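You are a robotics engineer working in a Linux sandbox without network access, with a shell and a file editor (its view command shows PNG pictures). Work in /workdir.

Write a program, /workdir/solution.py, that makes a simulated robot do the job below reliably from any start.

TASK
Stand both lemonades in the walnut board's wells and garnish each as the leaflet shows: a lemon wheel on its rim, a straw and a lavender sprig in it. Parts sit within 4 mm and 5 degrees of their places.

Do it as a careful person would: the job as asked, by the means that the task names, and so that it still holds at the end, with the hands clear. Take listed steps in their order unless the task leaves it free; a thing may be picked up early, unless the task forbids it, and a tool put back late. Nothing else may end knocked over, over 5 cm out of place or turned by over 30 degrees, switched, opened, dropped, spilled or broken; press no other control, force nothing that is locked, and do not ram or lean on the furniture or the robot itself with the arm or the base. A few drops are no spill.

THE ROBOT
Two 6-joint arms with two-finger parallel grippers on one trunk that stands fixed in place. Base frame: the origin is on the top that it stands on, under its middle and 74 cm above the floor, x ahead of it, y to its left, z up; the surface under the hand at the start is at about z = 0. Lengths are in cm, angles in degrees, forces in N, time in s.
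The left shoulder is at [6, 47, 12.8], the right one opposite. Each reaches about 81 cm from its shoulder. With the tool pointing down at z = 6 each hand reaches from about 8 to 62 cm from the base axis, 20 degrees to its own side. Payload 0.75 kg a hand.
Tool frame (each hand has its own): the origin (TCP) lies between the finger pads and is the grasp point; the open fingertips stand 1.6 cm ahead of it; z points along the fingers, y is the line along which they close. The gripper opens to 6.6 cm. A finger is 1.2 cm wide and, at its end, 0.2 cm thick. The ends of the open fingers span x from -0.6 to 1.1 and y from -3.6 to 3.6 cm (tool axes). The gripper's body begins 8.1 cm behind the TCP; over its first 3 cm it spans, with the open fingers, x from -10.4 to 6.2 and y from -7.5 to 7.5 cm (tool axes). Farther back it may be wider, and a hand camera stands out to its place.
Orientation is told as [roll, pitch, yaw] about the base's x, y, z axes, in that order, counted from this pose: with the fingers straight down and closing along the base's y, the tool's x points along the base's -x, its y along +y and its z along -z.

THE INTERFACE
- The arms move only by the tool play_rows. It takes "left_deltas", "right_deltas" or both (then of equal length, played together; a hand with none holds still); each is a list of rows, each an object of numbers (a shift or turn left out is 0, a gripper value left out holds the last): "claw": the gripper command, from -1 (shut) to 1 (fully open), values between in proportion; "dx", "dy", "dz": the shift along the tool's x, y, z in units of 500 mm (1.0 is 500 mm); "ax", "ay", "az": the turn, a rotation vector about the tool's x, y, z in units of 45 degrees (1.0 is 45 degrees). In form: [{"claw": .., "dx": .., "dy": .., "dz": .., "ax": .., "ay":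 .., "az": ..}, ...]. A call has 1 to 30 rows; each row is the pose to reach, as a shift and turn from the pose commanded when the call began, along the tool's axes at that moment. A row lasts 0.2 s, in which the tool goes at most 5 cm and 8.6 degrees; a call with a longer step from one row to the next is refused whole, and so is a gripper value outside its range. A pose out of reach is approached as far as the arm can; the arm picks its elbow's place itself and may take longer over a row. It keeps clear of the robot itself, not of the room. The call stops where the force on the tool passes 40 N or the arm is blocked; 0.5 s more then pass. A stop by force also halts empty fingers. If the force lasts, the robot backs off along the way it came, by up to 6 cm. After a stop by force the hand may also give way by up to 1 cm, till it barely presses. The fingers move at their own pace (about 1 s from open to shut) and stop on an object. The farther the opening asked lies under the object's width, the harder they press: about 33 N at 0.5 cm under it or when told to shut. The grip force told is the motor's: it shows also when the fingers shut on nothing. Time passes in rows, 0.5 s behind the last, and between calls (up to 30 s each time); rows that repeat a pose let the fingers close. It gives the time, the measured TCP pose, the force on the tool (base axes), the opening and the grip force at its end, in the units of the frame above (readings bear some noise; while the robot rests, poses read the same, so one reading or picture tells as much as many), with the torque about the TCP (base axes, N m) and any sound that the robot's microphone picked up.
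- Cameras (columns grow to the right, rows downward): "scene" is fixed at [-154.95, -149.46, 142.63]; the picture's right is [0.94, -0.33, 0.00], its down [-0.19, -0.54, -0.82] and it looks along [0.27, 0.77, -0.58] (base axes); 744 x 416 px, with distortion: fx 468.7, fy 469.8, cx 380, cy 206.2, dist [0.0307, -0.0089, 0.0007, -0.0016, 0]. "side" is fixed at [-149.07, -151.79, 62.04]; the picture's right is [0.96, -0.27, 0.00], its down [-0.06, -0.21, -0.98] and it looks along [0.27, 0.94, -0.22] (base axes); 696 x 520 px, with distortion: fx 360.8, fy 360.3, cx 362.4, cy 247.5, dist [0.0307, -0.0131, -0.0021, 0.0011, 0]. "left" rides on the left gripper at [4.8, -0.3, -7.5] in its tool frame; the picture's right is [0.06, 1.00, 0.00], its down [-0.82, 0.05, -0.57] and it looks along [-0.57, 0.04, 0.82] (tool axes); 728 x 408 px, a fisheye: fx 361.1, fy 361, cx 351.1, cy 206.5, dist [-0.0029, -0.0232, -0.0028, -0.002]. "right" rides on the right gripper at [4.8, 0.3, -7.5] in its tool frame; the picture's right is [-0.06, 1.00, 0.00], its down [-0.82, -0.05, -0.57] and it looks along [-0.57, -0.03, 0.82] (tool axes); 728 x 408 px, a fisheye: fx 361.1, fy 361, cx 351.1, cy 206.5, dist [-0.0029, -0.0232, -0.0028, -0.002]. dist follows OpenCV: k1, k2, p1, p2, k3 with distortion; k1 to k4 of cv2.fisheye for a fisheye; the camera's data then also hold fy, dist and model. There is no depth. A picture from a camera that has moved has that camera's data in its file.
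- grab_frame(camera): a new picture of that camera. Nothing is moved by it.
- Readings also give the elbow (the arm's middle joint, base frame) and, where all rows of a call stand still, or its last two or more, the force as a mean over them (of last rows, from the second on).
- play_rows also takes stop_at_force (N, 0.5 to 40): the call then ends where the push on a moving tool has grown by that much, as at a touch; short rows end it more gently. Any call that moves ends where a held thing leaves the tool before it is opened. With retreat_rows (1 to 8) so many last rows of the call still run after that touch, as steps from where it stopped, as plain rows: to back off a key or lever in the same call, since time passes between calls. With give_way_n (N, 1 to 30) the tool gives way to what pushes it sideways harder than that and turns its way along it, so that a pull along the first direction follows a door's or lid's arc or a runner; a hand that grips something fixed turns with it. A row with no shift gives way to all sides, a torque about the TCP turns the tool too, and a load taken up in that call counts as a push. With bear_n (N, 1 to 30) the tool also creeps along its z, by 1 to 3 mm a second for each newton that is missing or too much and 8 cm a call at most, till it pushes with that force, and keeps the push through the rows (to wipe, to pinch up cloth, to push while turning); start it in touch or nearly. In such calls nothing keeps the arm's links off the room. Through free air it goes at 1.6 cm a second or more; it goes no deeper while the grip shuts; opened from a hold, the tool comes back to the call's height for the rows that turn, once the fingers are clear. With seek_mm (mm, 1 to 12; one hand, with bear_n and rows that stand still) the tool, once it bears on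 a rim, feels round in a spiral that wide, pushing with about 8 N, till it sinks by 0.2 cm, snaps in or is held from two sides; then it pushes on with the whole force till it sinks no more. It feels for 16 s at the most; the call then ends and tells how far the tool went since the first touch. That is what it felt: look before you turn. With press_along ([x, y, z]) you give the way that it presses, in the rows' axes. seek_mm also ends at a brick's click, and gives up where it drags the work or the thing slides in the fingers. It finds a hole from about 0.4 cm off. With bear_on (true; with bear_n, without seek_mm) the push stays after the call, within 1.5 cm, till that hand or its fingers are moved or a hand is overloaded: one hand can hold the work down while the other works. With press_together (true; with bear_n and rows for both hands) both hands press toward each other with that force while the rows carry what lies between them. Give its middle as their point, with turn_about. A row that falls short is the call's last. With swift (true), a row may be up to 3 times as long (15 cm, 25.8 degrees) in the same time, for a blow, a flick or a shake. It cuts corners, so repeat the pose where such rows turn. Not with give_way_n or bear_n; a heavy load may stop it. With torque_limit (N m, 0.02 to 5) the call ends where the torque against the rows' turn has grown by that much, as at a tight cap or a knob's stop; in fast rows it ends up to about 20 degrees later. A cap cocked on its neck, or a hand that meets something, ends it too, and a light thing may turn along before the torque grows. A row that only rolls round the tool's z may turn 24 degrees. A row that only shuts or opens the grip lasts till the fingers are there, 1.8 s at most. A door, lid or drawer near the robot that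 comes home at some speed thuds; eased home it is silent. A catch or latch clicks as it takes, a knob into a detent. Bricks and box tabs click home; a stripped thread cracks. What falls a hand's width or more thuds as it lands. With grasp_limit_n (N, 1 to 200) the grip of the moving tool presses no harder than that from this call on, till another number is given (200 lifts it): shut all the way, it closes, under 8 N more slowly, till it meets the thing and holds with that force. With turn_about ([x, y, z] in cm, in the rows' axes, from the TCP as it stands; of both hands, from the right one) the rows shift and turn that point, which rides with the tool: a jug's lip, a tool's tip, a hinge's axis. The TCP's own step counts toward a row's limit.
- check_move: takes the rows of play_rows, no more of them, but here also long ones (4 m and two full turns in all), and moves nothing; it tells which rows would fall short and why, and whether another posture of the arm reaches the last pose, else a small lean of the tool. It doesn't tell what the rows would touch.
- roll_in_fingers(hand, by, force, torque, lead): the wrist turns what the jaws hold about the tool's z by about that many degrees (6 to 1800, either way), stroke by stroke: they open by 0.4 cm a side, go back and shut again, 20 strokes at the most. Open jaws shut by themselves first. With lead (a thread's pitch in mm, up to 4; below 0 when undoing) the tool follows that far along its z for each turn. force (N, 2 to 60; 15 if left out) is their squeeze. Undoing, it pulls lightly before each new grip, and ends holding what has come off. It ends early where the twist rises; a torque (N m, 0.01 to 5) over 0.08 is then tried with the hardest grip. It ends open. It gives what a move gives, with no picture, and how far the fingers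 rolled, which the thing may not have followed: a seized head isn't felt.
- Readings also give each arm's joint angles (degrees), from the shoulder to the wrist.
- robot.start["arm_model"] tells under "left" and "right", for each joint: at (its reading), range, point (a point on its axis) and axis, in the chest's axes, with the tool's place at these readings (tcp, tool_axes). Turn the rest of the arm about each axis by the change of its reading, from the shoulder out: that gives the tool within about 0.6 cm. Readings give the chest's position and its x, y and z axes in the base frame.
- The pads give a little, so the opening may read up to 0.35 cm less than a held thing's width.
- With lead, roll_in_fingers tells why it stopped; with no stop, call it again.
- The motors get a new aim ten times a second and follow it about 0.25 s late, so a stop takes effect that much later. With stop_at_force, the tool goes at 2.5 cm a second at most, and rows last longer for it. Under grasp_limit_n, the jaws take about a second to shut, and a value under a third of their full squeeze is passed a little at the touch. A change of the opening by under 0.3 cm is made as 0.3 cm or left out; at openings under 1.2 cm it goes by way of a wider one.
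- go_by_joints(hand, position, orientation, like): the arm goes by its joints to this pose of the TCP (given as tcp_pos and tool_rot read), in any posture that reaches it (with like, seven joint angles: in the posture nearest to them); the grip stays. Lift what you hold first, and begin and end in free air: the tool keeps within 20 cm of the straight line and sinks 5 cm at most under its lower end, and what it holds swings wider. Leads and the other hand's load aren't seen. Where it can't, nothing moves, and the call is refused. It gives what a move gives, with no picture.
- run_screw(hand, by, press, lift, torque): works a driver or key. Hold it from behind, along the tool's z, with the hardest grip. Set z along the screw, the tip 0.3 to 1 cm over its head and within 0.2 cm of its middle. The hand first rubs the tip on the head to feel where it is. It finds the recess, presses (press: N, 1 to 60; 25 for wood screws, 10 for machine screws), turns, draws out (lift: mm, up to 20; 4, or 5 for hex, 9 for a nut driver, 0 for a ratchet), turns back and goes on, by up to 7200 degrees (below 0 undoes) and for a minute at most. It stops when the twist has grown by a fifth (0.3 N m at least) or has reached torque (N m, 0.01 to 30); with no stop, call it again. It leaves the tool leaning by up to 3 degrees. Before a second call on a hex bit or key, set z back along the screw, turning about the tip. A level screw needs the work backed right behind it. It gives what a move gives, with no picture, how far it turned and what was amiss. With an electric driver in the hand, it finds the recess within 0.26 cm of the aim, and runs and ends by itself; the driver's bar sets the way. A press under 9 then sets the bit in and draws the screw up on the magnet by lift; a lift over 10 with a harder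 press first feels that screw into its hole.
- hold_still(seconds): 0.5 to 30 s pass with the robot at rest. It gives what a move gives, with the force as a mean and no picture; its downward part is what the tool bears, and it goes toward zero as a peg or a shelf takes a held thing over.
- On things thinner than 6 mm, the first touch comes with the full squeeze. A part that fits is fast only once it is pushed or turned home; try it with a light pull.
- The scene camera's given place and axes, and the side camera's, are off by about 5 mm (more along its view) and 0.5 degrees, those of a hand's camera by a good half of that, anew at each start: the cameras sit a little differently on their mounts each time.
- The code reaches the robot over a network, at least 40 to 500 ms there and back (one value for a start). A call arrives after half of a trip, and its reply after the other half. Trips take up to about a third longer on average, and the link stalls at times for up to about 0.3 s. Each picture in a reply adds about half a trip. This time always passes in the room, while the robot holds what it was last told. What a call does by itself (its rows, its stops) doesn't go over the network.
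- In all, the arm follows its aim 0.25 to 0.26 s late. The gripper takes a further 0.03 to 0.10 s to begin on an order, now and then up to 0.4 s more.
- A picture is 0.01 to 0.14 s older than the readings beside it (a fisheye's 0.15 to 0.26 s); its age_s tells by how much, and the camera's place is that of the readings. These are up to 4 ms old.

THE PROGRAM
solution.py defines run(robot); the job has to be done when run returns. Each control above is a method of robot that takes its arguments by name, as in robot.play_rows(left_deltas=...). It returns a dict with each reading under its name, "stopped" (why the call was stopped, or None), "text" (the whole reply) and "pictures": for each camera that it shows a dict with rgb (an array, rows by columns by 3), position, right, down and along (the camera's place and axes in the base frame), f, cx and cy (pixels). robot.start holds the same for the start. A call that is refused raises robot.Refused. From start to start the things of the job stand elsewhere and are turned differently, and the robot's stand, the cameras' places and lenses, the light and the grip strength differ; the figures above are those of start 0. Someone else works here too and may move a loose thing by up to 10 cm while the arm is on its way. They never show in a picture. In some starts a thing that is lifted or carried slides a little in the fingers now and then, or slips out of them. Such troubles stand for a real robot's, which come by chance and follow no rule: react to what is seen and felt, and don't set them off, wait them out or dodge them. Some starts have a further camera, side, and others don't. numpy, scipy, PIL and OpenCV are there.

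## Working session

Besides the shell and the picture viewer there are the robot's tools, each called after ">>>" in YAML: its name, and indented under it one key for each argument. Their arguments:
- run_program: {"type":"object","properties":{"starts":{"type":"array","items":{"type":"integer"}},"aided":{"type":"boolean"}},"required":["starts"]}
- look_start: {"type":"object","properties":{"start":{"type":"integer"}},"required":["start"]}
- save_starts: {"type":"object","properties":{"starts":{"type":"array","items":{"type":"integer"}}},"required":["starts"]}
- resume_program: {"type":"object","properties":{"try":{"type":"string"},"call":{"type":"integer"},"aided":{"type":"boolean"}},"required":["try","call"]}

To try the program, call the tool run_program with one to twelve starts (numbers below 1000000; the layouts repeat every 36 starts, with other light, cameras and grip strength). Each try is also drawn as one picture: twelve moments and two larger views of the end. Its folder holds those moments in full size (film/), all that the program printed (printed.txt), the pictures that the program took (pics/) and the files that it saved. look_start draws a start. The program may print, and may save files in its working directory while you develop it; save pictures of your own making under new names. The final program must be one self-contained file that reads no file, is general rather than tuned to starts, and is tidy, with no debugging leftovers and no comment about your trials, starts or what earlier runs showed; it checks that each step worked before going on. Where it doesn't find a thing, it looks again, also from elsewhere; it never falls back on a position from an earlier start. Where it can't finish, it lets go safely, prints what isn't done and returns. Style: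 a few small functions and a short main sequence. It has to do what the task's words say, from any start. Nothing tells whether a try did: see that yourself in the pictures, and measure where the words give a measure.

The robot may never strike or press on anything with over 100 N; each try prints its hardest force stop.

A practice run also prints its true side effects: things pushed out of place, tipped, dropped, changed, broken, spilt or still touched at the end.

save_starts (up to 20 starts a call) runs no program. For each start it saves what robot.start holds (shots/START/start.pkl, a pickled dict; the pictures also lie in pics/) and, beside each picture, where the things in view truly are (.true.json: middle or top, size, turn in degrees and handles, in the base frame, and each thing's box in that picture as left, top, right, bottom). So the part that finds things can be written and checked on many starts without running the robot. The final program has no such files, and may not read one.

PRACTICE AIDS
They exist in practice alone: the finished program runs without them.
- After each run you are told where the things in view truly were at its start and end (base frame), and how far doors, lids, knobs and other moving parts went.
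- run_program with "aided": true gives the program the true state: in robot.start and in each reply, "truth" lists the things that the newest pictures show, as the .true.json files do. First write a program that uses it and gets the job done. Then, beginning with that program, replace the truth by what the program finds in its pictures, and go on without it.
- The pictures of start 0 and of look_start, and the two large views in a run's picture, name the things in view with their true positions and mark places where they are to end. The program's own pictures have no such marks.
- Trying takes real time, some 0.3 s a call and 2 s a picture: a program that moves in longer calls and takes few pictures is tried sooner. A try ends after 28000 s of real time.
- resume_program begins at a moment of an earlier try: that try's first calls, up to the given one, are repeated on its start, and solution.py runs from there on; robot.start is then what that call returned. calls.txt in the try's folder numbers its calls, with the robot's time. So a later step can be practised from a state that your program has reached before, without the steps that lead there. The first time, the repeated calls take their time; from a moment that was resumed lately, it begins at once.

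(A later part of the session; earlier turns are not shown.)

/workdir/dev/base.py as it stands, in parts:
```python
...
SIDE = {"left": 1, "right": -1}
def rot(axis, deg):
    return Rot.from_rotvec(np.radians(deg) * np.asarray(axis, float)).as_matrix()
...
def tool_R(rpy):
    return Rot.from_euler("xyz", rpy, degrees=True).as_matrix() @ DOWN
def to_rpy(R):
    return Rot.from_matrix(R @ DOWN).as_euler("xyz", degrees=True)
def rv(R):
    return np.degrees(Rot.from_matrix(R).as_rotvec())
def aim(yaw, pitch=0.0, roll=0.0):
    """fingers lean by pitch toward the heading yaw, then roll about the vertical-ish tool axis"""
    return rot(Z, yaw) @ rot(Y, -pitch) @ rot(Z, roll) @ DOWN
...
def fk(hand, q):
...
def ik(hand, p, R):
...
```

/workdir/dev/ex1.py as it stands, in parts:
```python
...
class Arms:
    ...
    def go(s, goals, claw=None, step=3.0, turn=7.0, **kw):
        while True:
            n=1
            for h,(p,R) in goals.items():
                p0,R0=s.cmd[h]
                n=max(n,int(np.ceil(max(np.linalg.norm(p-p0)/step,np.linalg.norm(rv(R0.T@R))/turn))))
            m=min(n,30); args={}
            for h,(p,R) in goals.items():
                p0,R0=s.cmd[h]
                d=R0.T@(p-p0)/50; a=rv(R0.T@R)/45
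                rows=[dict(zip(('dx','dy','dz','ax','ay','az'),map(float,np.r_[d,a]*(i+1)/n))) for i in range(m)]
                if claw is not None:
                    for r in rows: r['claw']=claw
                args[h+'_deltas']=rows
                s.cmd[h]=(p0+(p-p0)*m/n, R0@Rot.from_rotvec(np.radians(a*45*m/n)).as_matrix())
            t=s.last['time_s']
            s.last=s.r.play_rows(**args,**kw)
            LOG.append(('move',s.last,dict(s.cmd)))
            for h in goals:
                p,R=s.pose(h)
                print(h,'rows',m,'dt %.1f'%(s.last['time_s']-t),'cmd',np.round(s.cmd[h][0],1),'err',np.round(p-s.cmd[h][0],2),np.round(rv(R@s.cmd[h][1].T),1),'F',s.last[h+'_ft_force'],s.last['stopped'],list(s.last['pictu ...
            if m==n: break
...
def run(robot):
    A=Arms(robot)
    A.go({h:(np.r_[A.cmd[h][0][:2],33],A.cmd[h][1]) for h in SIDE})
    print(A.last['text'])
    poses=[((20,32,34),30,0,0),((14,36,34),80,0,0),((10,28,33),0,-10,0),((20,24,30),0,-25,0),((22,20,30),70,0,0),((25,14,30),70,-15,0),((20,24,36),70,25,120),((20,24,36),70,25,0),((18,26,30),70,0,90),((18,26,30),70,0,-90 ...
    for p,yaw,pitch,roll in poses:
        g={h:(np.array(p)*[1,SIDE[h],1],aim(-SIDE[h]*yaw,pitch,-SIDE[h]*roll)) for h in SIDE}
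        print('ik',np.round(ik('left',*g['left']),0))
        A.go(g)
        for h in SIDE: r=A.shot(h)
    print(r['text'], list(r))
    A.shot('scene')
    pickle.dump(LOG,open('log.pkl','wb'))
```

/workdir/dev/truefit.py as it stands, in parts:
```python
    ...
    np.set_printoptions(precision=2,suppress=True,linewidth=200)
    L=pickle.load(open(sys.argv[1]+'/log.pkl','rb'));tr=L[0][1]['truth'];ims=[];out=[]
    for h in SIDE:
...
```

View /tmp/a.png

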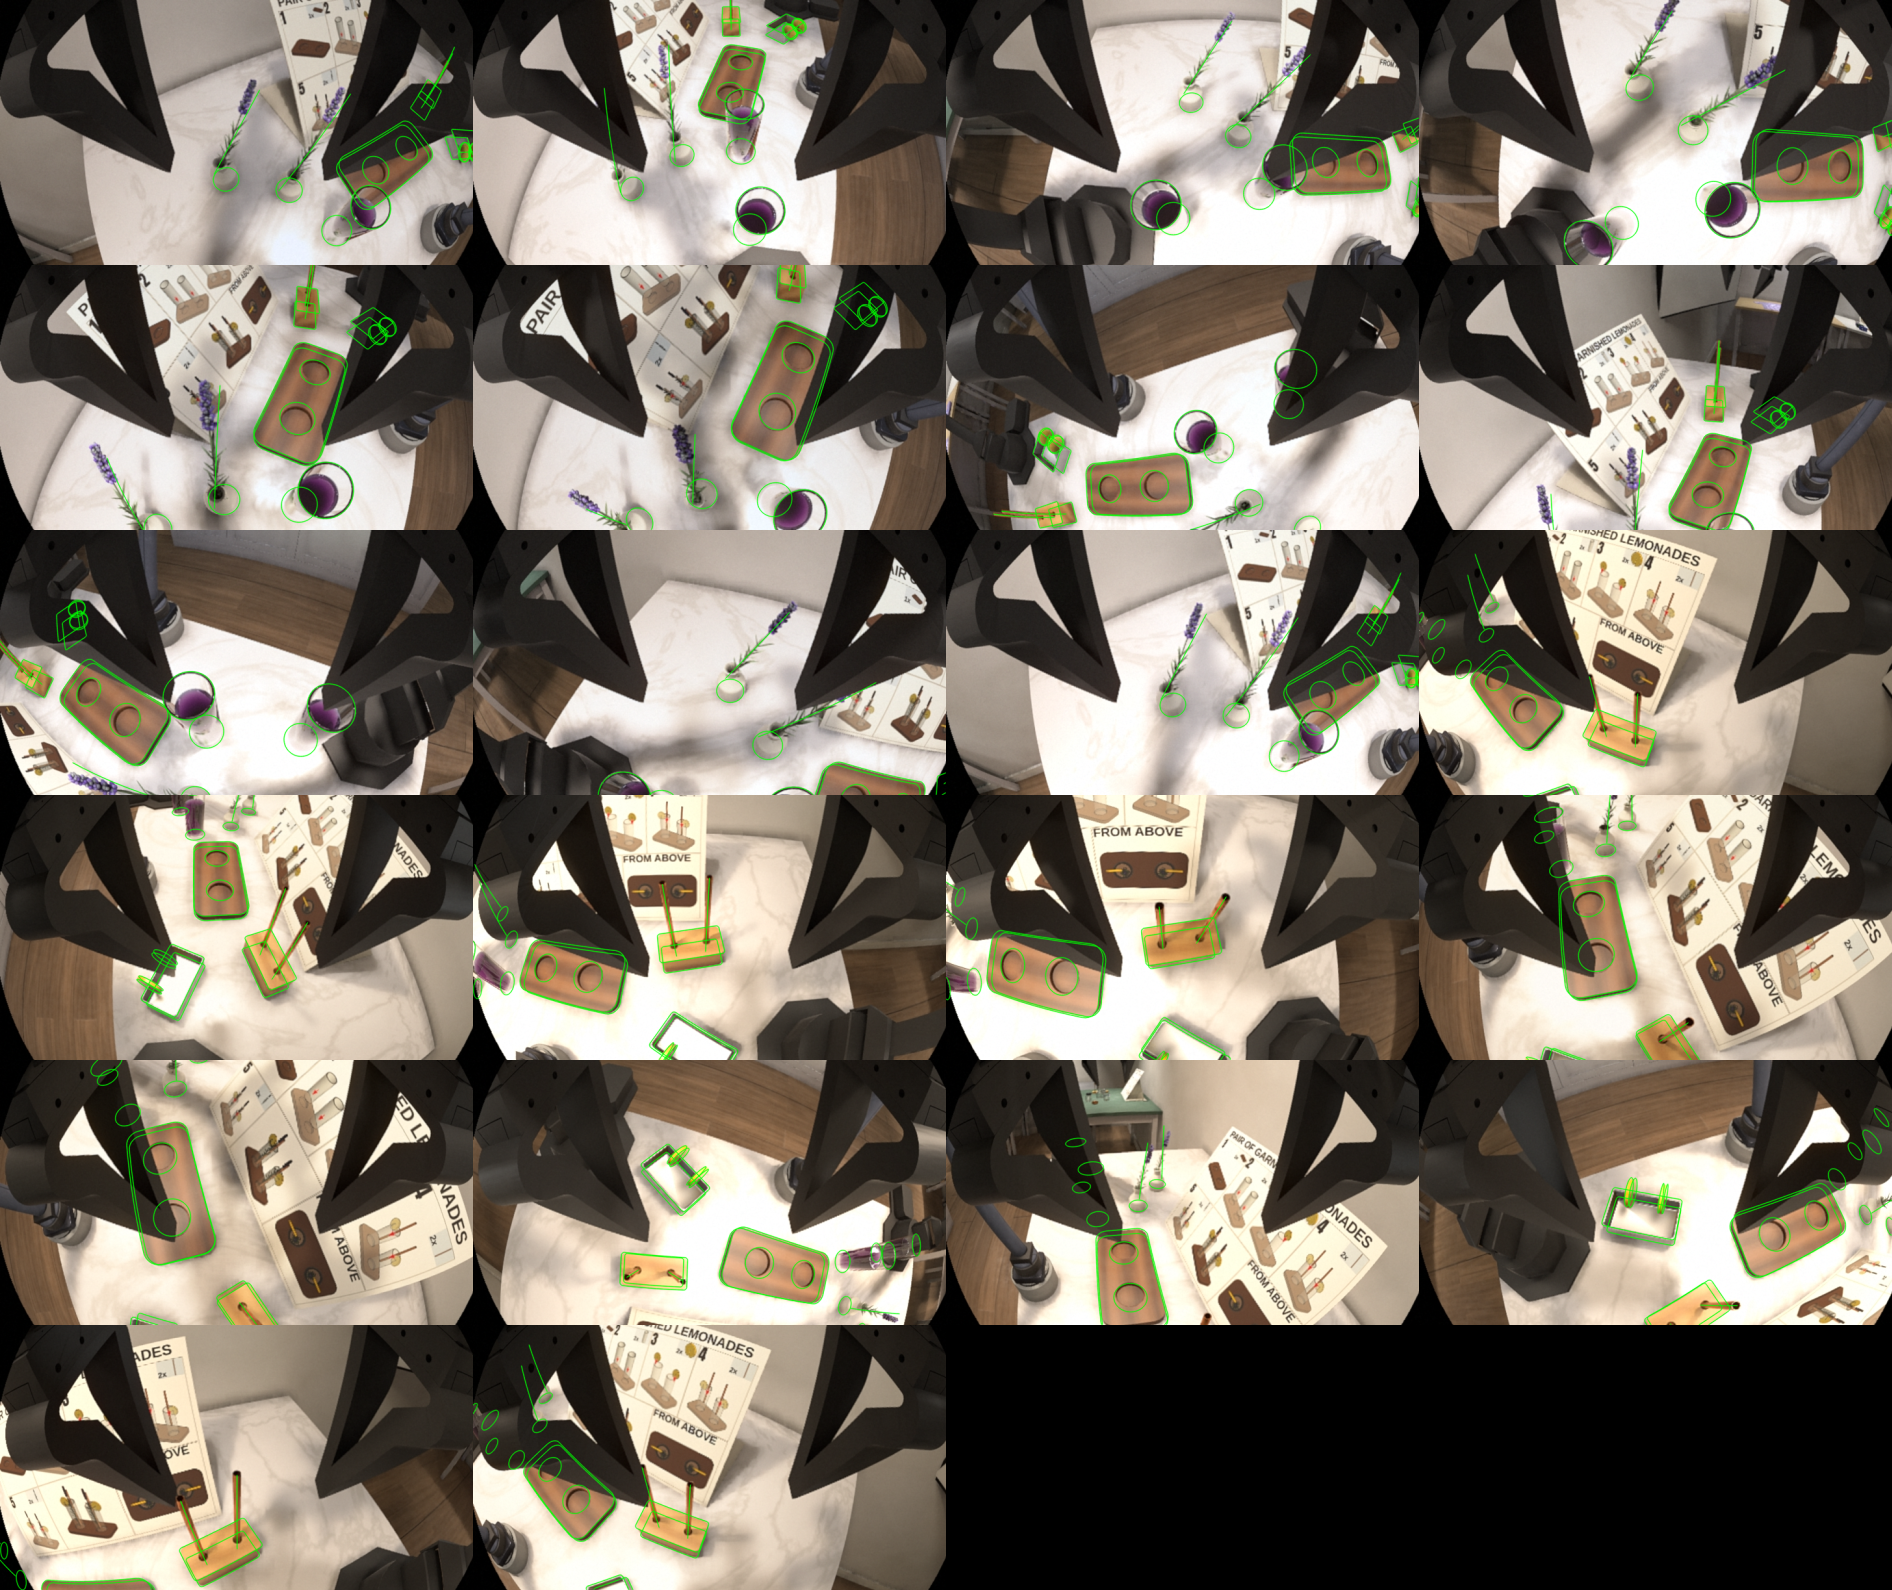

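```bash
cd /workdir/dev; python3 - <<'EOF'
import re
s=open('ex1.py').read()
s=re.sub(r"poses=\[.*\]\n","poses=[((20,32,34),30,0,0),((16,36,34),85,0,0),((10,28,33),0,-10,0),((18,24,30),0,-25,0),((20,20,30),85,0,0),((20,22,30),90,-20,0),((20,24,36),70,25,120),((20,30,40),70,35,165),((20,18,33),70,45,150),((18,26,30),70,0,90),((18,22,30),70,0,60),((16,32,30),85,20,0),((16,36,34),85,0,0)]\n",s)
s=s.replace("                print(h,'rows'","                if 0: print(h,'rows'").replace("print('ik'","0 and print('ik'").replace("    print(A.last['text'])\n","")
open('ex1.py','w').write(s)
EOF
cat base.py ex1.py > ../solution.py
```

```text
(no output)
```

>>> run_program:
  starts: [2,6,12,19,24,28]
  aided: true

```text
start 2: the program ran to its end; ended at 37 s after 41 calls; force stops 0; side effects: none; picture: runs/005_start2/film.png
truly, at the start (base frame, cm): walnut serving board middle [16.9, -1.2, 0.9], turned -86.0 degrees; slim lemonade glass middle [19.1, 17.2, 7.5], turned -116.0 degrees; slit lemon wheel middle [1.1, -21.5, 3.2], turned -11.0 degrees; copper straw middle [24.9, -24.1, 10.6], turned -126.0 degrees; cut lavender sprig middle [29.7, 17.0, 11.2], turned -103.0 degrees; slim lemonade glass middle [6.0, 29.1, 7.5], turned -68.0 degrees; slit lemon wheel middle [0.0, -27.0, 3.2], turned -11.0 degrees; copper straw middle [21.7, -28.6, 10.6], turned -126.0 degrees; cut lavender sprig middle [24.7, 32.6, 11.2], turned -111.0 degrees; white bud vase middle [29.6, 19.5, 3.5], turned -102.0 degrees; bamboo straw holder middle [23.3, -26.3, 2.5], turned -126.0 degrees; leaflet middle [48.7, 3.1, 13.3], turned -99.0 degrees; white bud vase middle [24.5, 35.1, 3.5], turned -109.0 degrees; steel garnish dish middle [3.9, -24.9, 1.8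], turned -101.0 degrees
truly, at the end (base frame, cm): walnut serving board middle [16.9, -1.2, 0.9], turned -86.0 degrees; slim lemonade glass middle [19.1, 17.2, 7.5], turned -116.0 degrees; slit lemon wheel middle [1.1, -21.5, 3.2], turned -11.0 degrees; copper straw middle [24.9, -24.1, 10.6], turned -126.0 degrees; cut lavender sprig middle [29.7, 17.0, 11.2], turned -103.0 degrees; slim lemonade glass middle [6.0, 29.1, 7.5], turned -68.0 degrees; slit lemon wheel middle [0.0, -27.0, 3.2], turned -11.0 degrees; copper straw middle [21.7, -28.6, 10.6], turned -126.0 degrees; cut lavender sprig middle [24.7, 32.6, 11.2], turned -111.0 degrees; white bud vase middle [24.5, 35.1, 3.5], turned -109.0 degrees; bamboo straw holder middle [23.3, -26.3, 2.5], turned -126.0 degrees; steel garnish dish middle [3.9, -24.9, 1.8], turned -101.0 degrees; white bud vase middle [29.6, 19.5, 3.5], turned -102.0 degrees
taken ['stopped', 'text', 'taken', 'truth', 'pictures']

start 6: the program ran to its end; ended at 34 s after 41 calls; force stops 0; side effects: none; picture: runs/005_start6/film.png
truly, at the start (base frame, cm): walnut serving board middle [16.3, 2.4, 0.9], turned -90.0 degrees; slim lemonade glass middle [3.4, 11.2, 7.5], turned -55.0 degrees; slit lemon wheel middle [12.5, -24.4, 3.2], turned -8.0 degrees; copper straw middle [27.6, -19.4, 10.6], turned -103.0 degrees; cut lavender sprig middle [17.7, 23.6, 11.2], turned -75.0 degrees; slim lemonade glass middle [3.3, 24.2, 7.5], turned -105.0 degrees; slit lemon wheel middle [11.7, -30.0, 3.2], turned -8.0 degrees; copper straw middle [26.3, -24.8, 10.6], turned -103.0 degrees; cut lavender sprig middle [28.3, 19.7, 11.2], turned -74.0 degrees; bamboo straw holder middle [26.9, -22.1, 2.5],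 turned -103.0 degrees; white bud vase middle [26.6, 21.6, 3.5], turned -72.0 degrees; leaflet middle [48.7, -5.2, 13.3], turned -78.0 degrees; steel garnish dish middle [15.4, -27.7, 1.8], turned -98.0 degrees; white bud vase middle [16.4, 25.9, 3.5], turned -74.0 degrees
truly, at the end (base frame, cm): walnut serving board middle [16.3, 2.4, 0.9], turned -90.0 degrees; slim lemonade glass middle [3.4, 11.2, 7.5], turned -55.0 degrees; slit lemon wheel middle [12.5, -24.4, 3.2], turned -8.0 degrees; copper straw middle [27.6, -19.4, 10.6], turned -103.0 degrees; cut lavender sprig middle [17.7, 23.6, 11.2], turned -75.0 degrees; slim lemonade glass middle [3.3, 24.2, 7.5], turned -105.0 degrees; slit lemon wheel middle [11.7, -30.0, 3.2], turned -8.0 degrees; copper straw middle [26.3, -24.8, 10.6], turned -103.0 degrees; cut lavender sprig middle [28.3, 19.7, 11.2], turned -74.0 degrees; white bud vase middle [16.4, 25.9, 3.5], turned -74.0 degrees; steel garnish dish middle [15.4, -27.7, 1.8], turned -98.0 degrees; white bud vase middle [26.6, 21.6, 3.5], turned -72.0 degrees; bamboo straw holder middle [26.9, -22.1, 2.5], turned -103.0 degrees
taken ['stopped', 'text', 'taken', 'truth', 'pictures']

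start 12: the program ran to its end; ended at 41 s after 41 calls; force stops 0; side effects: none; picture: runs/005_start12/film.png
truly, at the start (base frame, cm): walnut serving board middle [17.1, 1.6, 0.9], turned -90.0 degrees; slim lemonade glass middle [7.5, 19.5, 7.5], turned -81.0 degrees; slit lemon wheel middle [10.0, -20.3, 3.2], turned 12.0 degrees; copper straw middle [25.5, -18.9, 10.6], turned -81.0 degrees; cut lavender sprig middle [27.4, 18.3, 11.2], turned -85.0 degrees; slim lemonade glass middle [17.9, 20.7, 7.5], turned -66.0 degrees; slit lemon wheel middle [11.2, -25.8, 3.2], turned 12.0 degrees; copper straw middle [26.3, -24.4, 10.6], turned -81.0 degrees; cut lavender sprig middle [25.8, 30.3, 11.2], turned -110.0 degrees; leaflet middle [46.9, 0.6, 13.3], turned -104.0 degrees; white bud vase middle [26.5, 20.7, 3.5], turned -84.0 degrees; bamboo straw holder middle [25.9, -21.6, 2.5], turned -81.0 degrees; white bud vase middle [25.6, 32.9, 3.5], turned -108.0 degrees; steel garnish dish middle [13.9, -22.4, 1.8], turned -78.0 degrees
truly, at the end (base frame, cm): walnut serving board middle [17.1, 1.6, 0.9], turned -90.0 degrees; slim lemonade glass middle [7.5, 19.5, 7.5], turned -81.0 degrees; slit lemon wheel middle [10.0, -20.3, 3.2], turned 12.0 degrees; copper straw middle [25.5, -18.9, 10.6], turned -81.0 degrees; cut lavender sprig middle [27.4, 18.3, 11.2], turned -85.0 degrees; slim lemonade glass middle [17.9, 20.7, 7.5], turned -66.0 degrees; slit lemon wheel middle [11.2, -25.8, 3.2], turned 12.0 degrees; copper straw middle [26.3, -24.4, 10.6], turned -81.0 degrees; cut lavender sprig middle [25.8, 30.3, 11.2], turned -110.0 degrees; steel garnish dish middle [13.9, -22.4, 1.8], turned -78.0 degrees; white bud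 vase middle [25.6, 32.9, 3.5], turned -108.0 degrees; bamboo straw holder middle [25.9, -21.6, 2.5], turned -81.0 degrees; white bud vase middle [26.5, 20.7, 3.5], turned -84.0 degrees
taken ['stopped', 'text', 'taken', 'truth', 'pictures']

start 19: the program ran to its end; ended at 50 s after 41 calls; force stops 0; side effects: none; picture: runs/005_start19/film.png
truly, at the start (base frame, cm): walnut serving board middle [15.2, 1.0, 0.9], turned -78.0 degrees; slim lemonade glass middle [10.3, 20.0, 7.5], turned -84.0 degrees; slit lemon wheel middle [9.9, -22.2, 3.2], turned 3.0 degrees; copper straw middle [31.9, -20.9, 10.6], turned -124.0 degrees; cut lavender sprig middle [30.3, 12.6, 11.2], turned -73.0 degrees; slim lemonade glass middle [8.1, 29.7, 7.5], turned -120.0 degrees; slit lemon wheel middle [10.1, -27.8, 3.2], turned 3.0 degrees; copper straw middle [28.7, -25.5, 10.6], turned -124.0 degrees; cut lavender sprig middle [27.1, 26.6, 11.2], turned -85.0 degrees; white bud vase middle [28.9, 14.7, 3.5], turned -72.0 degrees; bamboo straw holder middle [30.3, -23.2, 2.5], turned -124.0 degrees; leaflet middle [48.3, 12.8, 13.3], turned -80.0 degrees; white bud vase middle [25.8, 28.8, 3.5], turned -83.0 degrees; steel garnish dish middle [13.3, -24.8, 1.8], turned -87.0 degrees
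truly, at the end (base frame, cm): walnut serving board middle [15.2, 1.0, 0.9], turned -78.0 degrees; slim lemonade glass middle [10.3, 20.0, 7.5], turned -84.0 degrees; slit lemon wheel middle [9.9, -22.2, 3.2], turned 3.0 degrees; copper straw middle [31.9, -20.9, 10.6], turned -124.0 degrees; cut lavender sprig middle [30.3, 12.6, 11.2], turned -73.0 degrees; slim lemonade glass middle [8.1, 29.7, 7.5], turned -120.0 degrees; slit lemon wheel middle [10.1, -27.8, 3.2], turned 3.0 degrees; copper straw middle [28.7, -25.5, 10.6], turned -124.0 degrees; cut lavender sprig middle [27.1, 26.6, 11.2], turned -85.0 degrees; white bud vase middle [25.8, 28.8, 3.5], turned -83.0 degrees; steel garnish dish middle [13.3, -24.8, 1.8], turned -87.0 degrees; bamboo straw holder middle [30.3, -23.2, 2.5], turned -124.0 degrees; white bud vase middle [28.9, 14.7, 3.5], turned -72.0 degrees
taken ['stopped', 'text', 'taken', 'truth', 'pictures']

start 24: the program ran to its end; ended at 37 s after 41 calls; force stops 0; side effects: none; picture: runs/005_start24/film.png
truly, at the start (base frame, cm): walnut serving board middle [17.8, -1.1, 0.9], turned -86.0 degrees; slim lemonade glass middle [3.7, 14.7, 7.5], turned -57.0 degrees; slit lemon wheel middle [13.9, -24.9, 3.2], turned -31.0 degrees; copper straw middle [33.4, -20.4, 10.6], turned -127.0 degrees; cut lavender sprig middle [25.9, 17.0, 11.2], turned -53.0 degrees; slim lemonade glass middle [6.0, 29.0, 7.5], turned -125.0 degrees; slit lemon wheel middle [11.0, -29.7, 3.2], turned -31.0 degrees; copper straw middle [30.0, -24.8, 10.6], turned -127.0 degrees; cut lavender sprig middle [18.1, 34.4, 11.2], turned -79.0 degrees; leaflet middle [42.8, 7.7, 13.3], turned -93.0 degrees; bamboo straw holder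 middle [31.7, -22.6, 2.5], turned -127.0 degrees; white bud vase middle [23.9, 18.6, 3.5], turned -52.0 degrees; steel garnish dish middle [15.4, -29.0, 1.8], turned -121.0 degrees; white bud vase middle [16.6, 36.5, 3.5], turned -77.0 degrees
truly, at the end (base frame, cm): walnut serving board middle [17.8, -1.1, 0.9], turned -86.0 degrees; slim lemonade glass middle [3.7, 14.7, 7.5], turned -57.0 degrees; slit lemon wheel middle [13.9, -24.9, 3.2], turned -31.0 degrees; copper straw middle [33.4, -20.4, 10.6], turned -127.0 degrees; cut lavender sprig middle [25.9, 17.0, 11.2], turned -53.0 degrees; slim lemonade glass middle [6.0, 29.0, 7.5], turned -125.0 degrees; slit lemon wheel middle [11.0, -29.7, 3.2], turned -31.0 degrees; copper straw middle [30.0, -24.8, 10.6], turned -127.0 degrees; cut lavender sprig middle [18.1, 34.4, 11.2], turned -79.0 degrees; white bud vase middle [16.6, 36.5, 3.5], turned -77.0 degrees; steel garnish dish middle [15.4, -29.0, 1.8], turned -121.0 degrees; white bud vase middle [23.9, 18.6, 3.5], turned -52.0 degrees; bamboo straw holder middle [31.7, -22.6, 2.5], turned -127.0 degrees; leaflet middle [42.8, 7.7, 13.3], turned -93.0 degrees
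taken ['stopped', 'text', 'taken', 'truth', 'pictures']

start 28: the program ran to its end; ended at 40 s after 41 calls; force stops 0; side effects: none; picture: runs/005_start28/film.png
truly, at the start (base frame, cm): walnut serving board middle [16.6, 2.9, 0.9], turned -92.0 degrees; slim lemonade glass middle [6.5, 21.7, 7.5], turned -120.0 degrees; slit lemon wheel middle [13.0, -20.7, 3.2], turned 4.0 degrees; copper straw middle [28.1, -9.8, 10.6], turned -75.0 degrees; cut lavender sprig middle [28.8, 9.2, 11.2], turned -103.0 degrees; slim lemonade glass middle [17.5, 30.7, 7.5], turned -118.0 degrees; slit lemon wheel middle [13.4, -26.3, 3.2], turned 4.0 degrees; copper straw middle [29.6, -15.2, 10.6], turned -75.0 degrees; cut lavender sprig middle [27.7, 22.3, 11.2], turned -118.0 degrees; leaflet middle [47.0, -9.5, 13.3], turned -92.0 degrees; bamboo straw holder middle [28.8, -12.5, 2.5], turned -75.0 degrees; white bud vase middle [28.7, 11.8, 3.5], turned -102.0 degrees; white bud vase middle [27.9, 24.9, 3.5], turned -116.0 degrees; steel garnish dish middle [16.5, -23.3, 1.8], turned -86.0 degrees
truly, at the end (base frame, cm): walnut serving board middle [16.6, 2.9, 0.9], turned -92.0 degrees; slim lemonade glass middle [6.5, 21.7, 7.5], turned -120.0 degrees; slit lemon wheel middle [13.0, -20.7, 3.2], turned 4.0 degrees; copper straw middle [28.1, -9.8, 10.6], turned -75.0 degrees; cut lavender sprig middle [28.8, 9.2, 11.2], turned -103.0 degrees; slim lemonade glass middle [17.5, 30.7, 7.5], turned -118.0 degrees; slit lemon wheel middle [13.4, -26.3, 3.2], turned 4.0 degrees; copper straw middle [29.6, -15.2, 10.6], turned -75.0 degrees; cut lavender sprig middle [27.7, 22.3, 11.2], turned -118.0 degrees; white bud vase middle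 [27.9, 24.9, 3.5], turned -116.0 degrees; steel garnish dish middle [16.5, -23.3, 1.8], turned -86.0 degrees; white bud vase middle [28.7, 11.8, 3.5], turned -102.0 degrees; bamboo straw holder middle [28.8, -12.5, 2.5], turned -75.0 degrees
taken ['stopped', 'text', 'taken', 'truth', 'pictures']
```

```bash
cd /workdir/dev; for s in 2 6 12 19 24 28; do python3 truefit.py ../runs/005_start$s > /tmp/f$s.txt; cp /tmp/a.png /tmp/a$s.png; done; cat > errmodel.py <<'EOF'
from truefit import *
import glob,sys
np.set_printoptions(precision=2,suppress=True,linewidth=200)
def joints(h,p,R): return ik(h,p,R)
def axes(h,q):
    s=SIDE[h];p,R,el,wr=fk(h,q);A=rot(Z,-s*q[0]);F=A@rot(Y,q[1]+q[3]);sh=np.array([6,47*s,12.8])
    ax=np.array([-s*Z,A@Y,A@Y,-s*F@Z,F@rot(Z,-s*q[4])@Y,-s*R[:,2]]);pt=np.array([sh,sh,el,wr,wr,wr])
    # gravity torques (kg cm)
    ms=[(0.8,(sh+el)/2+(el-sh)*.2,2),(0.35,el+(wr-el)*.35,3),(0.45,el+(wr-el)*.8,4),(0.8,wr+R[:,2]*9,6)]
    tq=np.array([sum(m*np.cross(c-pt[i],-Z)@ax[i] for m,c,n in ms if i<n) for i in range(6)])
    return ax,pt,tq
def basis(h,rd,which):
    p=np.array(rd[h+'_tcp_pos']);R=tool_R(rd[h+'_tool_rot']);q=np.array(rd[h+'_joint angles'])
    ax,pt,tq=axes(h,q);J=np.c_[ax,np.radians(np.cross(ax,p-pt))]
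    B=[];S=[]
    if 'off' in which: B+=list(J);S+=[3]*6
    if 'tr' in which: B+=list(np.c_[np.zeros((3,3)),np.eye(3)]);S+=[3]*3
    if 'rot' in which: B+=list(np.c_[np.eye(3),np.zeros((3,3))]);S+=[4]*3
    if 'mount' in which: B+=list(np.c_[np.zeros((3,3)),R.T])+list(np.c_[R.T,np.zeros((3,3))]);S+=[.3]*3+[.4]*3
    if 'trot' in which: B+=list(np.c_[R.T,np.zeros((3,3))]);S+=[3]*3
    if 'sag' in which: B+=[J[i]*tq[i]/20 for i in(1,2,3,4)];S+=[2]*4
    if 'sagrot' in which: B+=[np.r_[ax[i],0,0,0]*tq[i]/20 for i in(1,2,3,4)];S+=[2]*4
    if 'lin' in which: B+=[J[i]*(q[[0,1,3,4,5,6]][i]-[55,-10,90,0,100,0][i])/60 for i in range(6)];S+=[1]*6
    return np.array(B).T,np.array(S)
def load(dirs):
    D=[]
    for d in dirs:
        F=pickle.load(open(d+'/fits.pkl','rb'))
        for h in SIDE: D.append((d,h,[f for f in F if f[0]==h and f[4][3:].max()<.2 and f[5]['good']>120 and f[5]['good']>.8*f[5]['n']]))
    return D
def test(D,which,show=False):
    E=[]
    for d,h,F in D:
        Bs=[basis(h,f[1],which) for f in F];S=Bs[0][1];W=np.array([1/.3]*3+[1/.15]*3)
        def solve(idx):
            A=np.vstack([Bs[i][0]*W[:,None] for i in idx]+[np.diag(1/S)]);b=np.concatenate([F[i][3]*W for i in idx]+[0*S])
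            return np.linalg.lstsq(A,b,rcond=None)[0]
        for i in range(len(F)): E.append(F[i][3]-Bs[i][0]@solve([j for j in range(len(F)) if j!=i]))
        if show: print(d[-8:],h[0],len(F),solve(range(len(F))))
    E=np.array(E);print(which,'LOO rms',np.sqrt((E**2).mean(0)),'med',np.median(abs(E),0)*1.48)
if __name__=='__main__':
    D=load(sorted(glob.glob('../runs/00[45]_*')))
    for d,h,F in D: print(d[-8:],h[0],len(F),np.mean([f[3] for f in F],0),np.std([f[3] for f in F],0))
    for w in(['rot','tr'],['rot','tr','mount'],['off'],['off','tr'],['off','tr','mount'],['off','tr','mount','sag'],['rot','tr','mount','sag'],['rot','tr','mount','off'],['rot','tr','mount','off','sag'],['rot','tr','mount','off','sag','lin'],['rot','tr','mount','lin']): test(D,w)
EOF
python3 errmodel.py
```

```text
4_start0 l 10 [ 3.3  -1.47 -1.65  0.65  0.56 -0.05] [0.29 0.41 0.37 0.17 0.16 0.19]
4_start0 r 10 [-4.66 -5.39  2.57  1.12 -0.05  0.14] [0.68 0.58 0.71 0.39 0.24 0.32]
_start12 l 13 [ 1.28  0.61 -2.4   0.34  0.58  0.07] [0.67 0.63 0.28 0.27 0.19 0.23]
_start12 r 11 [ 1.92  0.05  2.64 -0.29  0.02  0.12] [0.91 1.02 0.4  0.32 0.36 0.25]
_start19 l 13 [ 0.74 -0.35  0.14  0.47 -0.16  0.06] [0.15 0.25 0.16 0.24 0.24 0.09]
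_start19 r 9 [ 2.49  0.75  1.3  -0.37  0.11  0.39] [0.37 0.8  0.36 0.19 0.08 0.23]
5_start2 l 11 [ 1.3   0.23  3.26  0.12 -0.08  0.01] [0.78 1.1  0.35 0.21 0.16 0.17]
5_start2 r 8 [ 1.25 -0.33  3.71 -0.16  0.17 -0.1 ] [0.47 1.37 0.44 0.21 0.16 0.1 ]
_start24 l 11 [-1.24  2.23 -0.59 -0.58 -0.   -0.3 ] [0.4  0.74 0.5  0.23 0.35 0.19]
_start24 r 8 [-0.53 -0.32  0.57  0.21 -0.38  0.22] [0.22 0.64 0.17 0.36 0.26 0.15]
_start28 l 13 [ 0.01  1.18 -4.01  0.24  0.33  0.5 ] [0.78 1.   0.36 0.17 0.13 0.18]
_start28 r 12 [ 1.73  3.01 -2.21 -0.05 -0.2   0.33] [0.63 0.89 0.49 0.17 0.2  0.27]
5_start6 l 9 [ 1.15 -2.61 -0.46  0.85  0.15 -0.01] [0.35 0.24 0.42 0.17 0.14 0.11]
5_start6 r 11 [ 5.11  0.71  0.96 -1.14  0.77  0.32] [0.34 0.97 0.57 0.35 0.27 0.36]
['rot', 'tr'] LOO rms [0.62 0.9  0.46 0.28 0.25 0.24] med [0.45 0.82 0.42 0.25 0.25 0.21]
['rot', 'tr', 'mount'] LOO rms [0.47 0.58 0.41 0.24 0.18 0.24] med [0.34 0.44 0.33 0.17 0.15 0.17]
['off'] LOO rms [0.37 0.49 0.23 0.29 0.24 0.19] med [0.29 0.35 0.15 0.28 0.21 0.19]
['off', 'tr'] LOO rms [0.34 0.42 0.18 0.25 0.22 0.18] med [0.25 0.3  0.14 0.24 0.21 0.17]
['off', 'tr', 'mount'] LOO rms [0.31 0.4  0.18 0.2  0.15 0.16] med [0.21 0.25 0.15 0.14 0.09 0.15]
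['off', 'tr', 'mount', 'sag'] LOO rms [0.34 0.39 0.17 0.2  0.15 0.16] med [0.25 0.28 0.15 0.13 0.1  0.15]
['rot', 'tr', 'mount', 'sag'] LOO rms [0.51 0.55 0.41 0.24 0.2  0.22] med [0.39 0.37 0.33 0.14 0.16 0.2 ]
['rot', 'tr', 'mount', 'off'] LOO rms [0.32 0.41 0.18 0.2  0.15 0.16] med [0.22 0.28 0.14 0.14 0.1  0.15]
['rot', 'tr', 'mount', 'off', 'sag'] LOO rms [0.35 0.4  0.18 0.21 0.15 0.16] med [0.26 0.28 0.14 0.14 0.1  0.15]
['rot', 'tr', 'mount', 'off', 'sag', 'lin'] LOO rms [0.36 0.4  0.21 0.21 0.15 0.16] med [0.26 0.26 0.16 0.13 0.11 0.15]
['rot', 'tr', 'mount', 'lin'] LOO rms [0.54 0.56 0.47 0.24 0.19 0.23] med [0.4  0.37 0.36 0.14 0.14 0.18]
```

```bash
cd /workdir/dev; python3 - <<'EOF'
from errmodel import *
D=load(sorted(glob.glob('../runs/00[45]_*')))
test(D,['off','mount'],True)
for k in (2,3,10,11):
    d,h,F=D[k];print(d,h)
    L=pickle.load(open(d+'/log.pkl','rb'));M=[e[1] for e in L if e[0]!='shot']
    for f in F:
        rd=f[1];p=np.array(rd[h+'_tcp_pos']);R=tool_R(rd[h+'_tool_rot']);x=f[3]
        i=[m['time_s'] for m in M].index(rd['time_s'])
        q=ik(h,p,R);qt=ik(h,p+x[3:],Rot.from_rotvec(np.radians(x[:3])).as_matrix()@R);k6=[0,1,3,4,5,6]
        print(np.round(q[k6]).astype(int),(qt-q)[k6],np.sign(np.round(q-M[i-1][h+'_joint angles']))[k6].astype(int),np.round(axes(h,q)[2][1:5]),'%.2f'%f[4][3:].max())
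EOF
```

```text
4_start0 l 10 [ 0.56  1.03 -0.88 -3.06  1.86 -1.99 -0.02  0.16 -0.03 -0.24 -0.01  0.03]
4_start0 r 10 [ 2.95  1.59 -1.53 -7.43  0.73 -1.95  0.02  0.27 -0.19  0.14  0.21 -0.04]
_start12 l 13 [-1.06  0.26 -0.22 -0.09  1.87 -3.35 -0.26  0.28 -0.14  0.03 -0.53  0.06]
_start12 r 11 [-0.77 -1.03  1.04  1.48 -1.18 -3.35 -0.2   0.28 -0.21  0.18 -0.11 -0.06]
_start19 l 13 [ 0.16  0.88 -0.85 -0.78  0.46  0.18 -0.08  0.34 -0.   -0.05 -0.2  -0.  ]
_start19 r 9 [-0.63 -0.93  0.47  2.24 -1.11 -1.47  0.13 -0.14 -0.14 -0.07  0.02 -0.03]
5_start2 l 11 [ 0.51  0.68 -0.95 -0.86  1.16  3.81 -0.14  0.18  0.14 -0.1   0.01 -0.07]
5_start2 r 8 [-0.55 -0.79  0.8   1.17 -1.05 -4.17 -0.26 -0.11  0.04  0.07  0.16 -0.07]
_start24 l 11 [-1.49 -0.47 -0.03  2.75  1.   -1.42 -0.34 -0.13  0.53 -0.22 -0.43  0.02]
_start24 r 8 [-0.63 -0.02 -0.78 -0.23  1.17 -1.1  -0.12 -0.27  0.14  0.43 -0.05 -0.02]
_start28 l 13 [-1.45  0.5  -0.55  1.4   1.42 -5.12  0.07  0.3  -0.4  -0.21 -0.42  0.09]
_start28 r 12 [-2.32 -0.27  0.81  3.42  0.08  1.18 -0.09 -0.14 -0.59  0.58 -0.44  0.03]
5_start6 l 9 [ 0.49  0.37 -0.13 -3.01 -0.34 -0.73 -0.05  0.07 -0.16 -0.11 -0.25  0.01]
5_start6 r 11 [ 0.09 -2.14  1.18  3.61 -2.91 -0.09 -0.16  0.28  0.1  -0.22 -0.05  0.  ]
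['off', 'mount'] LOO rms [0.36 0.41 0.19 0.22 0.16 0.17] med [0.22 0.26 0.16 0.19 0.13 0.17]
../runs/005_start12 left
[ 47 -25  92   0 112  17] [-2.62  0.84 -0.87  0.1   1.33 -4.88] [-1 -1  1  0 -1 -1] [20. 36.  0.  0.] 0.15
[ 48 -35  99   0 115 -37] [-2.93  0.88 -0.55  0.41  1.19 -5.  ] [ 1 -1  1  0  1 -1] [ 8. 35. -0.  0.] 0.07
[ 69 -27  97  10 113  72] [-2.62 -0.17 -0.29 -0.68  2.32 -5.12] [ 1  1 -1  1 -1  1] [18. 36. -1. -0.] 0.07
[ 48 -10  91  20 114  54] [-1.09  0.11 -0.87 -1.11  2.36 -3.62] [-1  1 -1  1  1 -1] [37. 36. -2. -2.] 0.07
[ 62  -9  86   0 103 -22] [-1.4   0.78 -1.09  0.16  1.88 -3.67] [ 1  1 -1 -1 -1 -1] [40. 38. -0. -0.] 0.04
[ 66  -2  81  -9 119 -26] [-1.29  0.65 -1.51 -0.03  2.07 -3.6 ] [ 1  1 -1 -1  1 -1] [46. 36.  1. -2.] 0.08
[  54  -28   95    6   89 -135] [-0.93  0.54 -0.62  0.23  2.44 -3.24] [-1 -1  1  1 -1 -1] [19. 38. -1.  3.] 0.07
[  42  -36   96   13   90 -173] [-0.67  0.28 -0.35 -0.05  2.29 -3.22] [-1 -1  1  1  1 -1] [ 9. 37. -1.  4.] 0.08
[  62  -28  109    2   57 -144] [-0.78  0.26 -0.52  0.62  2.52 -3.4 ] [ 1  1  1 -1 -1  1] [24. 43. -0.  5.] 0.06
[ 59 -17  96   6 104 -88] [-0.84  0.58 -0.56  0.19  1.9  -3.25] [-1  1 -1  1  1  1] [31. 37. -1. -0.] 0.05
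[ 62  -9  89   6 104 -55] [-0.76  0.76 -1.07  0.01  2.13 -3.22] [ 1  1 -1  1  0  1] [40. 37. -1. -0.] 0.07
[ 52 -40 113  13  92 -19] [-3.01  0.8  -0.61  0.93  1.82 -5.37] [-1 -1  1  1 -1  1] [ 7. 39. -1.  2.] 0.04
[ 52 -32  99   7 116 -18] [-2.62  0.63 -0.4   0.1   1.36 -4.86] [ 1  1 -1 -1  1  1] [12. 35. -1. -0.] 0.06
../runs/005_start12 right
[ 47 -37 105   0 111 -37] [-0.22 -0.22 -0.33  1.53 -0.23 -2.8 ] [ 0 -1  1  0  1 -1] [ 7. 36. -0.  0.] 0.09
[ 70 -29 103   9 109  72] [-1.9   0.16 -0.39  1.65 -0.5  -4.44] [ 1  1 -1  1 -1  1] [17. 37. -1. -0.] 0.16
[ 48 -11  97  19 110  52] [-0.64 -0.44  0.5   1.24 -1.2  -3.49] [-1  1 -1  1  1 -1] [37. 36. -2. -2.] 0.07
[ 63 -10  92   0  98 -21] [-0.41 -0.88  0.84  1.63 -1.22 -3.23] [ 1  1 -1 -1 -1 -1] [40. 38.  0. -0.] 0.08
[ 66  -3  86  -8 114 -25] [-0.36 -0.84  0.92  1.69 -1.39 -3.06] [ 1  1 -1 -1  1 -1] [46. 36.  1. -2.] 0.07
[  54  -30  101    6   85 -135] [-1.21 -1.11  1.19  1.85 -0.84 -3.9 ] [-1 -1  1  1 -1 -1] [18. 39. -1.  3.] 0.10
[  43  -38  102   13   86 -175] [-1.61 -0.89  0.93  1.81 -0.57 -4.13] [-1 -1  1  1  1 -1] [ 8. 38. -1.  4.] 0.12
[  63  -29  114    1   52 -142] [-0.43 -1.96  2.43  1.4  -1.89 -3.04] [ 1  1  1 -1 -1  1] [23. 43. -0.  5.] 0.06
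[ 61 -10  94   7  99 -56] [ 0.49 -4.57  3.32  1.11 -2.54 -1.81] [ 1  1 -1  0  0  1] [39. 38. -1. -0.] 0.10
[ 53 -41 118  13  88 -18] [-0.19 -0.48 -0.29  1.45 -0.23 -2.71] [-1 -1  1  1 -1  1] [ 6. 39. -2.  2.] 0.08
[ 53 -34 105   7 112 -17] [-0.4  -0.2  -0.29  1.65 -0.42 -2.88] [ 0  1 -1 -1  1  1] [11. 36. -1. -0.] 0.10
../runs/005_start28 left
[ 47 -28 101   0 105  17] [-2.06  0.65 -1.71  1.14  2.07 -5.8 ] [-1 -1  1  0 -1 -1] [18. 37. -0.  0.] 0.08
[ 48 -39 107   0 110 -37] [-3.43  0.97 -1.27  1.54  1.29 -6.95] [ 1 -1  1  0  1 -1] [ 6. 36. -0.  0.] 0.06
[ 69 -29 105   9 108  71] [-2.21  0.21 -1.39  1.06  2.67 -5.92] [ 1  1 -1  1 -1  1] [16. 37. -1. -0.] 0.04
[ 48 -11  98  19 108  52] [-1.08  0.57 -2.08  0.6   2.99 -4.54] [-1  1 -1  1  1 -1] [37. 37. -2. -2.] 0.06
[ 63 -11  94   0  96 -22] [-1.99  0.49 -1.54  1.4   2.15 -5.84] [ 1  1 -1 -1 -1 -1] [39. 38.  0.  0.] 0.05
[ 66  -3  88  -8 113 -25] [-1.76 -0.02 -0.68  1.29  1.11 -5.38] [ 1  1 -1 -1  1 -1] [45. 36.  1. -2.] 0.06
[  54  -31  103    7   84 -136] [-2.32  1.11 -1.71  2.33  2.37 -5.96] [-1 -1  1  1 -1 -1] [17. 40. -1.  3.] 0.07
[  42  -39  104   14   85 -172] [-1.49  0.92 -1.77  1.68  2.51 -5.12] [-1 -1  1  1  1 -1] [ 8. 38. -2.  4.] 0.10
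[  62  -29  116    3   51 -144] [-1.69  0.38 -1.37  2.63  2.56 -6.  ] [ 1  1  1 -1 -1  1] [23. 43. -0.  5.] 0.07
[ 59 -18 103   7  97 -88] [-1.66  0.52 -1.05  1.46  1.58 -5.32] [-1  1 -1  1  1  1] [31. 38. -1. -0.] 0.04
[ 61 -10  96   7  97 -55] [-2.24  1.02 -1.8   1.57  2.42 -6.13] [ 1  1 -1  1  0  1] [39. 38. -1. -0.] 0.07
[ 53 -42 121  12  86 -17] [-4.3   0.46 -1.05  2.47  2.58 -7.91] [-1 -1  1  1 -1  1] [ 6. 40. -2.  2.] 0.03
[ 53 -35 107   7 110 -17] [-3.28  0.77 -1.16  1.31  1.69 -7.07] [-1  1 -1 -1  1  1] [10. 36. -1. -0.] 0.05
../runs/005_start28 right
[ 46 -25  93   0 112  17] [-3.27  0.49 -0.72  3.11  0.56  0.3 ] [-1 -1  1  0 -1 -1] [20. 36. -0.  0.] 0.13
[ 48 -35  99   0 116 -38] [-3.68  0.36 -1.    3.39  0.79  0.05] [ 1 -1  1  0  1 -1] [ 8. 35. -0.  0.] 0.12
[ 48 -10  91  20 114  54] [-2.74  0.2  -0.2   2.52  1.16  0.42] [-1  1 -1  1  1 -1] [37. 36. -2. -2.] 0.11
[ 62  -9  86   0 103 -22] [-2.17 -0.63  0.07  3.22  0.28  1.19] [ 1  1 -1 -1 -1 -1] [40. 38. -0. -0.] 0.09
[ 66  -2  81  -9 119 -27] [-1.91 -0.64  0.42  2.8  -0.37  1.28] [ 1  1 -1 -1  1 -1] [46. 36.  1. -2.] 0.08
[  54  -28   95    7   89 -135] [-4.39 -0.43  0.36  5.53  0.92 -0.56] [-1 -1  1  1 -1 -1] [19. 38. -1.  3.] 0.16
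[  42  -36   95   13   90 -175] [-6.32 -0.19  0.54  6.66  1.72 -1.69] [-1 -1  1  1  1 -1] [ 9. 37. -1.  4.] 0.15
[  62  -29  109    2   57 -144] [-2.74 -1.    0.49  5.38  0.85  0.07] [ 1  1  1 -1 -1  1] [23. 43. -0.  5.] 0.09
[ 59 -16  96   6 104 -88] [-1.89  0.87 -2.38  3.28  2.47  1.84] [-1  1 -1  1  1  1] [32. 37. -1. -0.] 0.10
[ 61  -9  89   7 103 -55] [-1.91 -0.24 -0.7   3.28  1.04  1.81] [ 1  1 -1  0  0  1] [40. 37. -1. -0.] 0.10
[ 52 -40 113  13  92 -18] [-4.65 -0.76  0.46  4.32  0.81 -1.12] [-1 -1  1  1 -1  1] [ 7. 39. -2.  2.] 0.12
[ 53 -32  99   7 116 -17] [-3.46  0.26 -0.87  3.07  1.03  0.14] [ 1  1 -1 -1  1  1] [12. 35. -1. -0.] 0.12
```

```bash
cd /workdir/dev; cat > ex2.py <<'EOF'
def run(robot):
    np.set_printoptions(precision=2,suppress=True,linewidth=200)
    K=[0,1,3,4,5,6]
    def rq(r,h): return ik(h,np.array(r[h+'_tcp_pos']),tool_R(r[h+'_tool_rot']))
    up=[dict(dz=-0.04*i) for i in(1,2)]
    r=robot.play_rows(left_deltas=up,right_deltas=up)
    log=[]
    cmd={}
    for h,p,R in(('left',np.array([18,8.,26]),aim(-80)),('right',np.array([14,-24.,30]),aim(60,10))):
        r=robot.go_by_joints(hand=h,position=list(p),orientation=list(to_rpy(R)))
        cmd[h]=(p,R);print(h,ik(h,p,R),r[h+'_joint angles'],r[h+'_tcp_pos'],r['time_s'])
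    q0={h:ik(h,*cmd[h]) for h in SIDE}
    for o in [0,2,2.2,2.4,2.4,2.2,2,1.8,1.6,1.4,1.2,1,.5,0,-2,-2,-1.8,-1.6,-1.4,-1.2,-1,-.8,-.6,0,'wait',3,'wait']:
        if o=='wait': r=robot.hold_still(seconds=10)
        else:
            a={};oo=o
            for h in SIDE:
                q=q0[h].copy();q[K]+=o*np.array([1,-1,-1,1,1,1]);p,R=fk(h,q)[:2];p0,R0=cmd[h]
                a[h+'_deltas']=[dict(zip(('dx','dy','dz','ax','ay','az'),map(float,np.r_[R0.T@(p-p0)/50,rv(R0.T@R)/45]*f))) for f in(.34,.67,1)]
                cmd[h]=(p,R)
            r=robot.play_rows(**a)
        log.append((o,[((rq(r,h)-q0[h])[K]*[1,-1,-1,1,1,1]-oo) for h in SIDE],r['left_ft_force']))
    open('fr.txt','w').write('\n'.join(f'{o} {e[0]} {e[1]} {f}' for o,e,f in log))
    rows=[dict(dz=-0.06*i) for i in range(1,8)]
    print(robot.check_move(left_deltas=rows))
    r=robot.play_rows(left_deltas=rows);print(r['stopped'],r['text'][:330],list(r))
EOF
cat base.py ex2.py > ../solution.py
```

```text
(no output)
```

>>> run_program:
  starts: [6]

```text
start 6: the program ran to its end; ended at 57 s after 32 calls; force stops 0; side effects: none; picture: runs/006_start6/film.png
truly, at the start (base frame, cm): walnut serving board middle [16.3, 2.4, 0.9], turned -90.0 degrees; slim lemonade glass middle [3.4, 11.2, 7.5], turned -55.0 degrees; slit lemon wheel middle [12.5, -24.4, 3.2], turned -8.0 degrees; copper straw middle [27.6, -19.4, 10.6], turned -103.0 degrees; cut lavender sprig middle [17.7, 23.6, 11.2], turned -75.0 degrees; slim lemonade glass middle [3.3, 24.2, 7.5], turned -105.0 degrees; slit lemon wheel middle [11.7, -30.0, 3.2], turned -8.0 degrees; copper straw middle [26.3, -24.8, 10.6], turned -103.0 degrees; cut lavender sprig middle [28.3, 19.7, 11.2], turned -74.0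 degrees; bamboo straw holder middle [26.9, -22.1, 2.5], turned -103.0 degrees; white bud vase middle [26.6, 21.6, 3.5], turned -72.0 degrees; leaflet middle [48.7, -5.2, 13.3], turned -78.0 degrees; steel garnish dish middle [15.4, -27.7, 1.8], turned -98.0 degrees; white bud vase middle [16.4, 25.9, 3.5], turned -74.0 degrees
truly, at the end (base frame, cm): walnut serving board middle [16.3, 2.4, 0.9], turned -90.0 degrees; slim lemonade glass middle [3.4, 11.2, 7.5], turned -55.0 degrees; slit lemon wheel middle [12.5, -24.4, 3.2], turned -8.0 degrees; copper straw middle [27.6, -19.4, 10.6], turned -103.0 degrees; cut lavender sprig middle [17.7, 23.6, 11.2], turned -75.0 degrees; slim lemonade glass middle [3.3, 24.2, 7.5], turned -105.0 degrees; slit lemon wheel middle [11.7, -30.0, 3.2], turned -8.0 degrees; copper straw middle [26.3, -24.8, 10.6], turned -103.0 degrees; cut lavender sprig middle [28.3, 19.7, 11.2], turned -74.0 degrees; steel garnish dish middle [15.4, -27.7, 1.8], turned -98.0 degrees; bamboo straw holder middle [26.9, -22.1, 2.5], turned -103.0 degrees; white bud vase middle [26.6, 21.6, 3.5], turned -72.0 degrees; white bud vase middle [16.4, 25.9, 3.5], turned -74.0 degrees
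left [72.9  10.11  0.   70.9   0.   98.99 -7.1 ] [72.8, 11.8, 0.0, 70.6, -0.1, 99.3, -7.0] [18.15, 7.75, 24.92] 2.6
right [ 72.6  -26.71   0.   102.49  -2.18  94.46  12.25] [72.6, -25.7, 0.0, 102.2, -2.3, 95.0, 12.5] [14.06, -23.89, 29.7] 4.0
{'stopped': None, 'text': 'left hand would fall short: row 4, 5, 6, 7 (row 4: joint 5 at its end (1 is at the shoulder); short by 3.1 cm and 0.0 degrees; no clear posture reaches the last pose from here)', 'left hand would fall short': 'row 4, 5, 6, 7 (row 4: joint 5 at its end (1 is at the shoulder); short by 3.1 cm and 0.0 degrees; no clear posture reaches the last pose from here)', 'pictures': {}}
None time_s: 57.4
left_tcp_pos: [14.9, 8.73, 38.11]
left_tool_rot: [-2.5, -2.3, -80.9]
left_ft_force: [-0.8, 4.4, -4.9]
left_wrist_torque: [-0.1, -0.02, 0.02]
left_finger_gap: 6.6
left_gripper_force: 0.0
left_joint angles: [75.5, 18.2, 0.0, 33.4, 3.3, 126.2, -3.4]
left_elbow: [9.8, 32.4, 39.4]
left hand out of reach, approached as fa ['stopped', 'text', 'time_s', 'left_tcp_pos', 'left_tool_rot', 'left_ft_force', 'left_wrist_torque', 'left_finger_gap', 'left_gripper_force', 'left_joint angles', 'left_elbow', 'left hand out of reach, approached as far as the arm can', 'right_tcp_pos', 'right_tool_rot', 'right_ft_force', 'right_wrist_torque', 'right_finger_gap', 'right_gripper_force', 'right_joint angles', 'right_elbow', "left joints allow a turn about the tool's z of", 'chest position', 'chest axes', 'pictures']
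```

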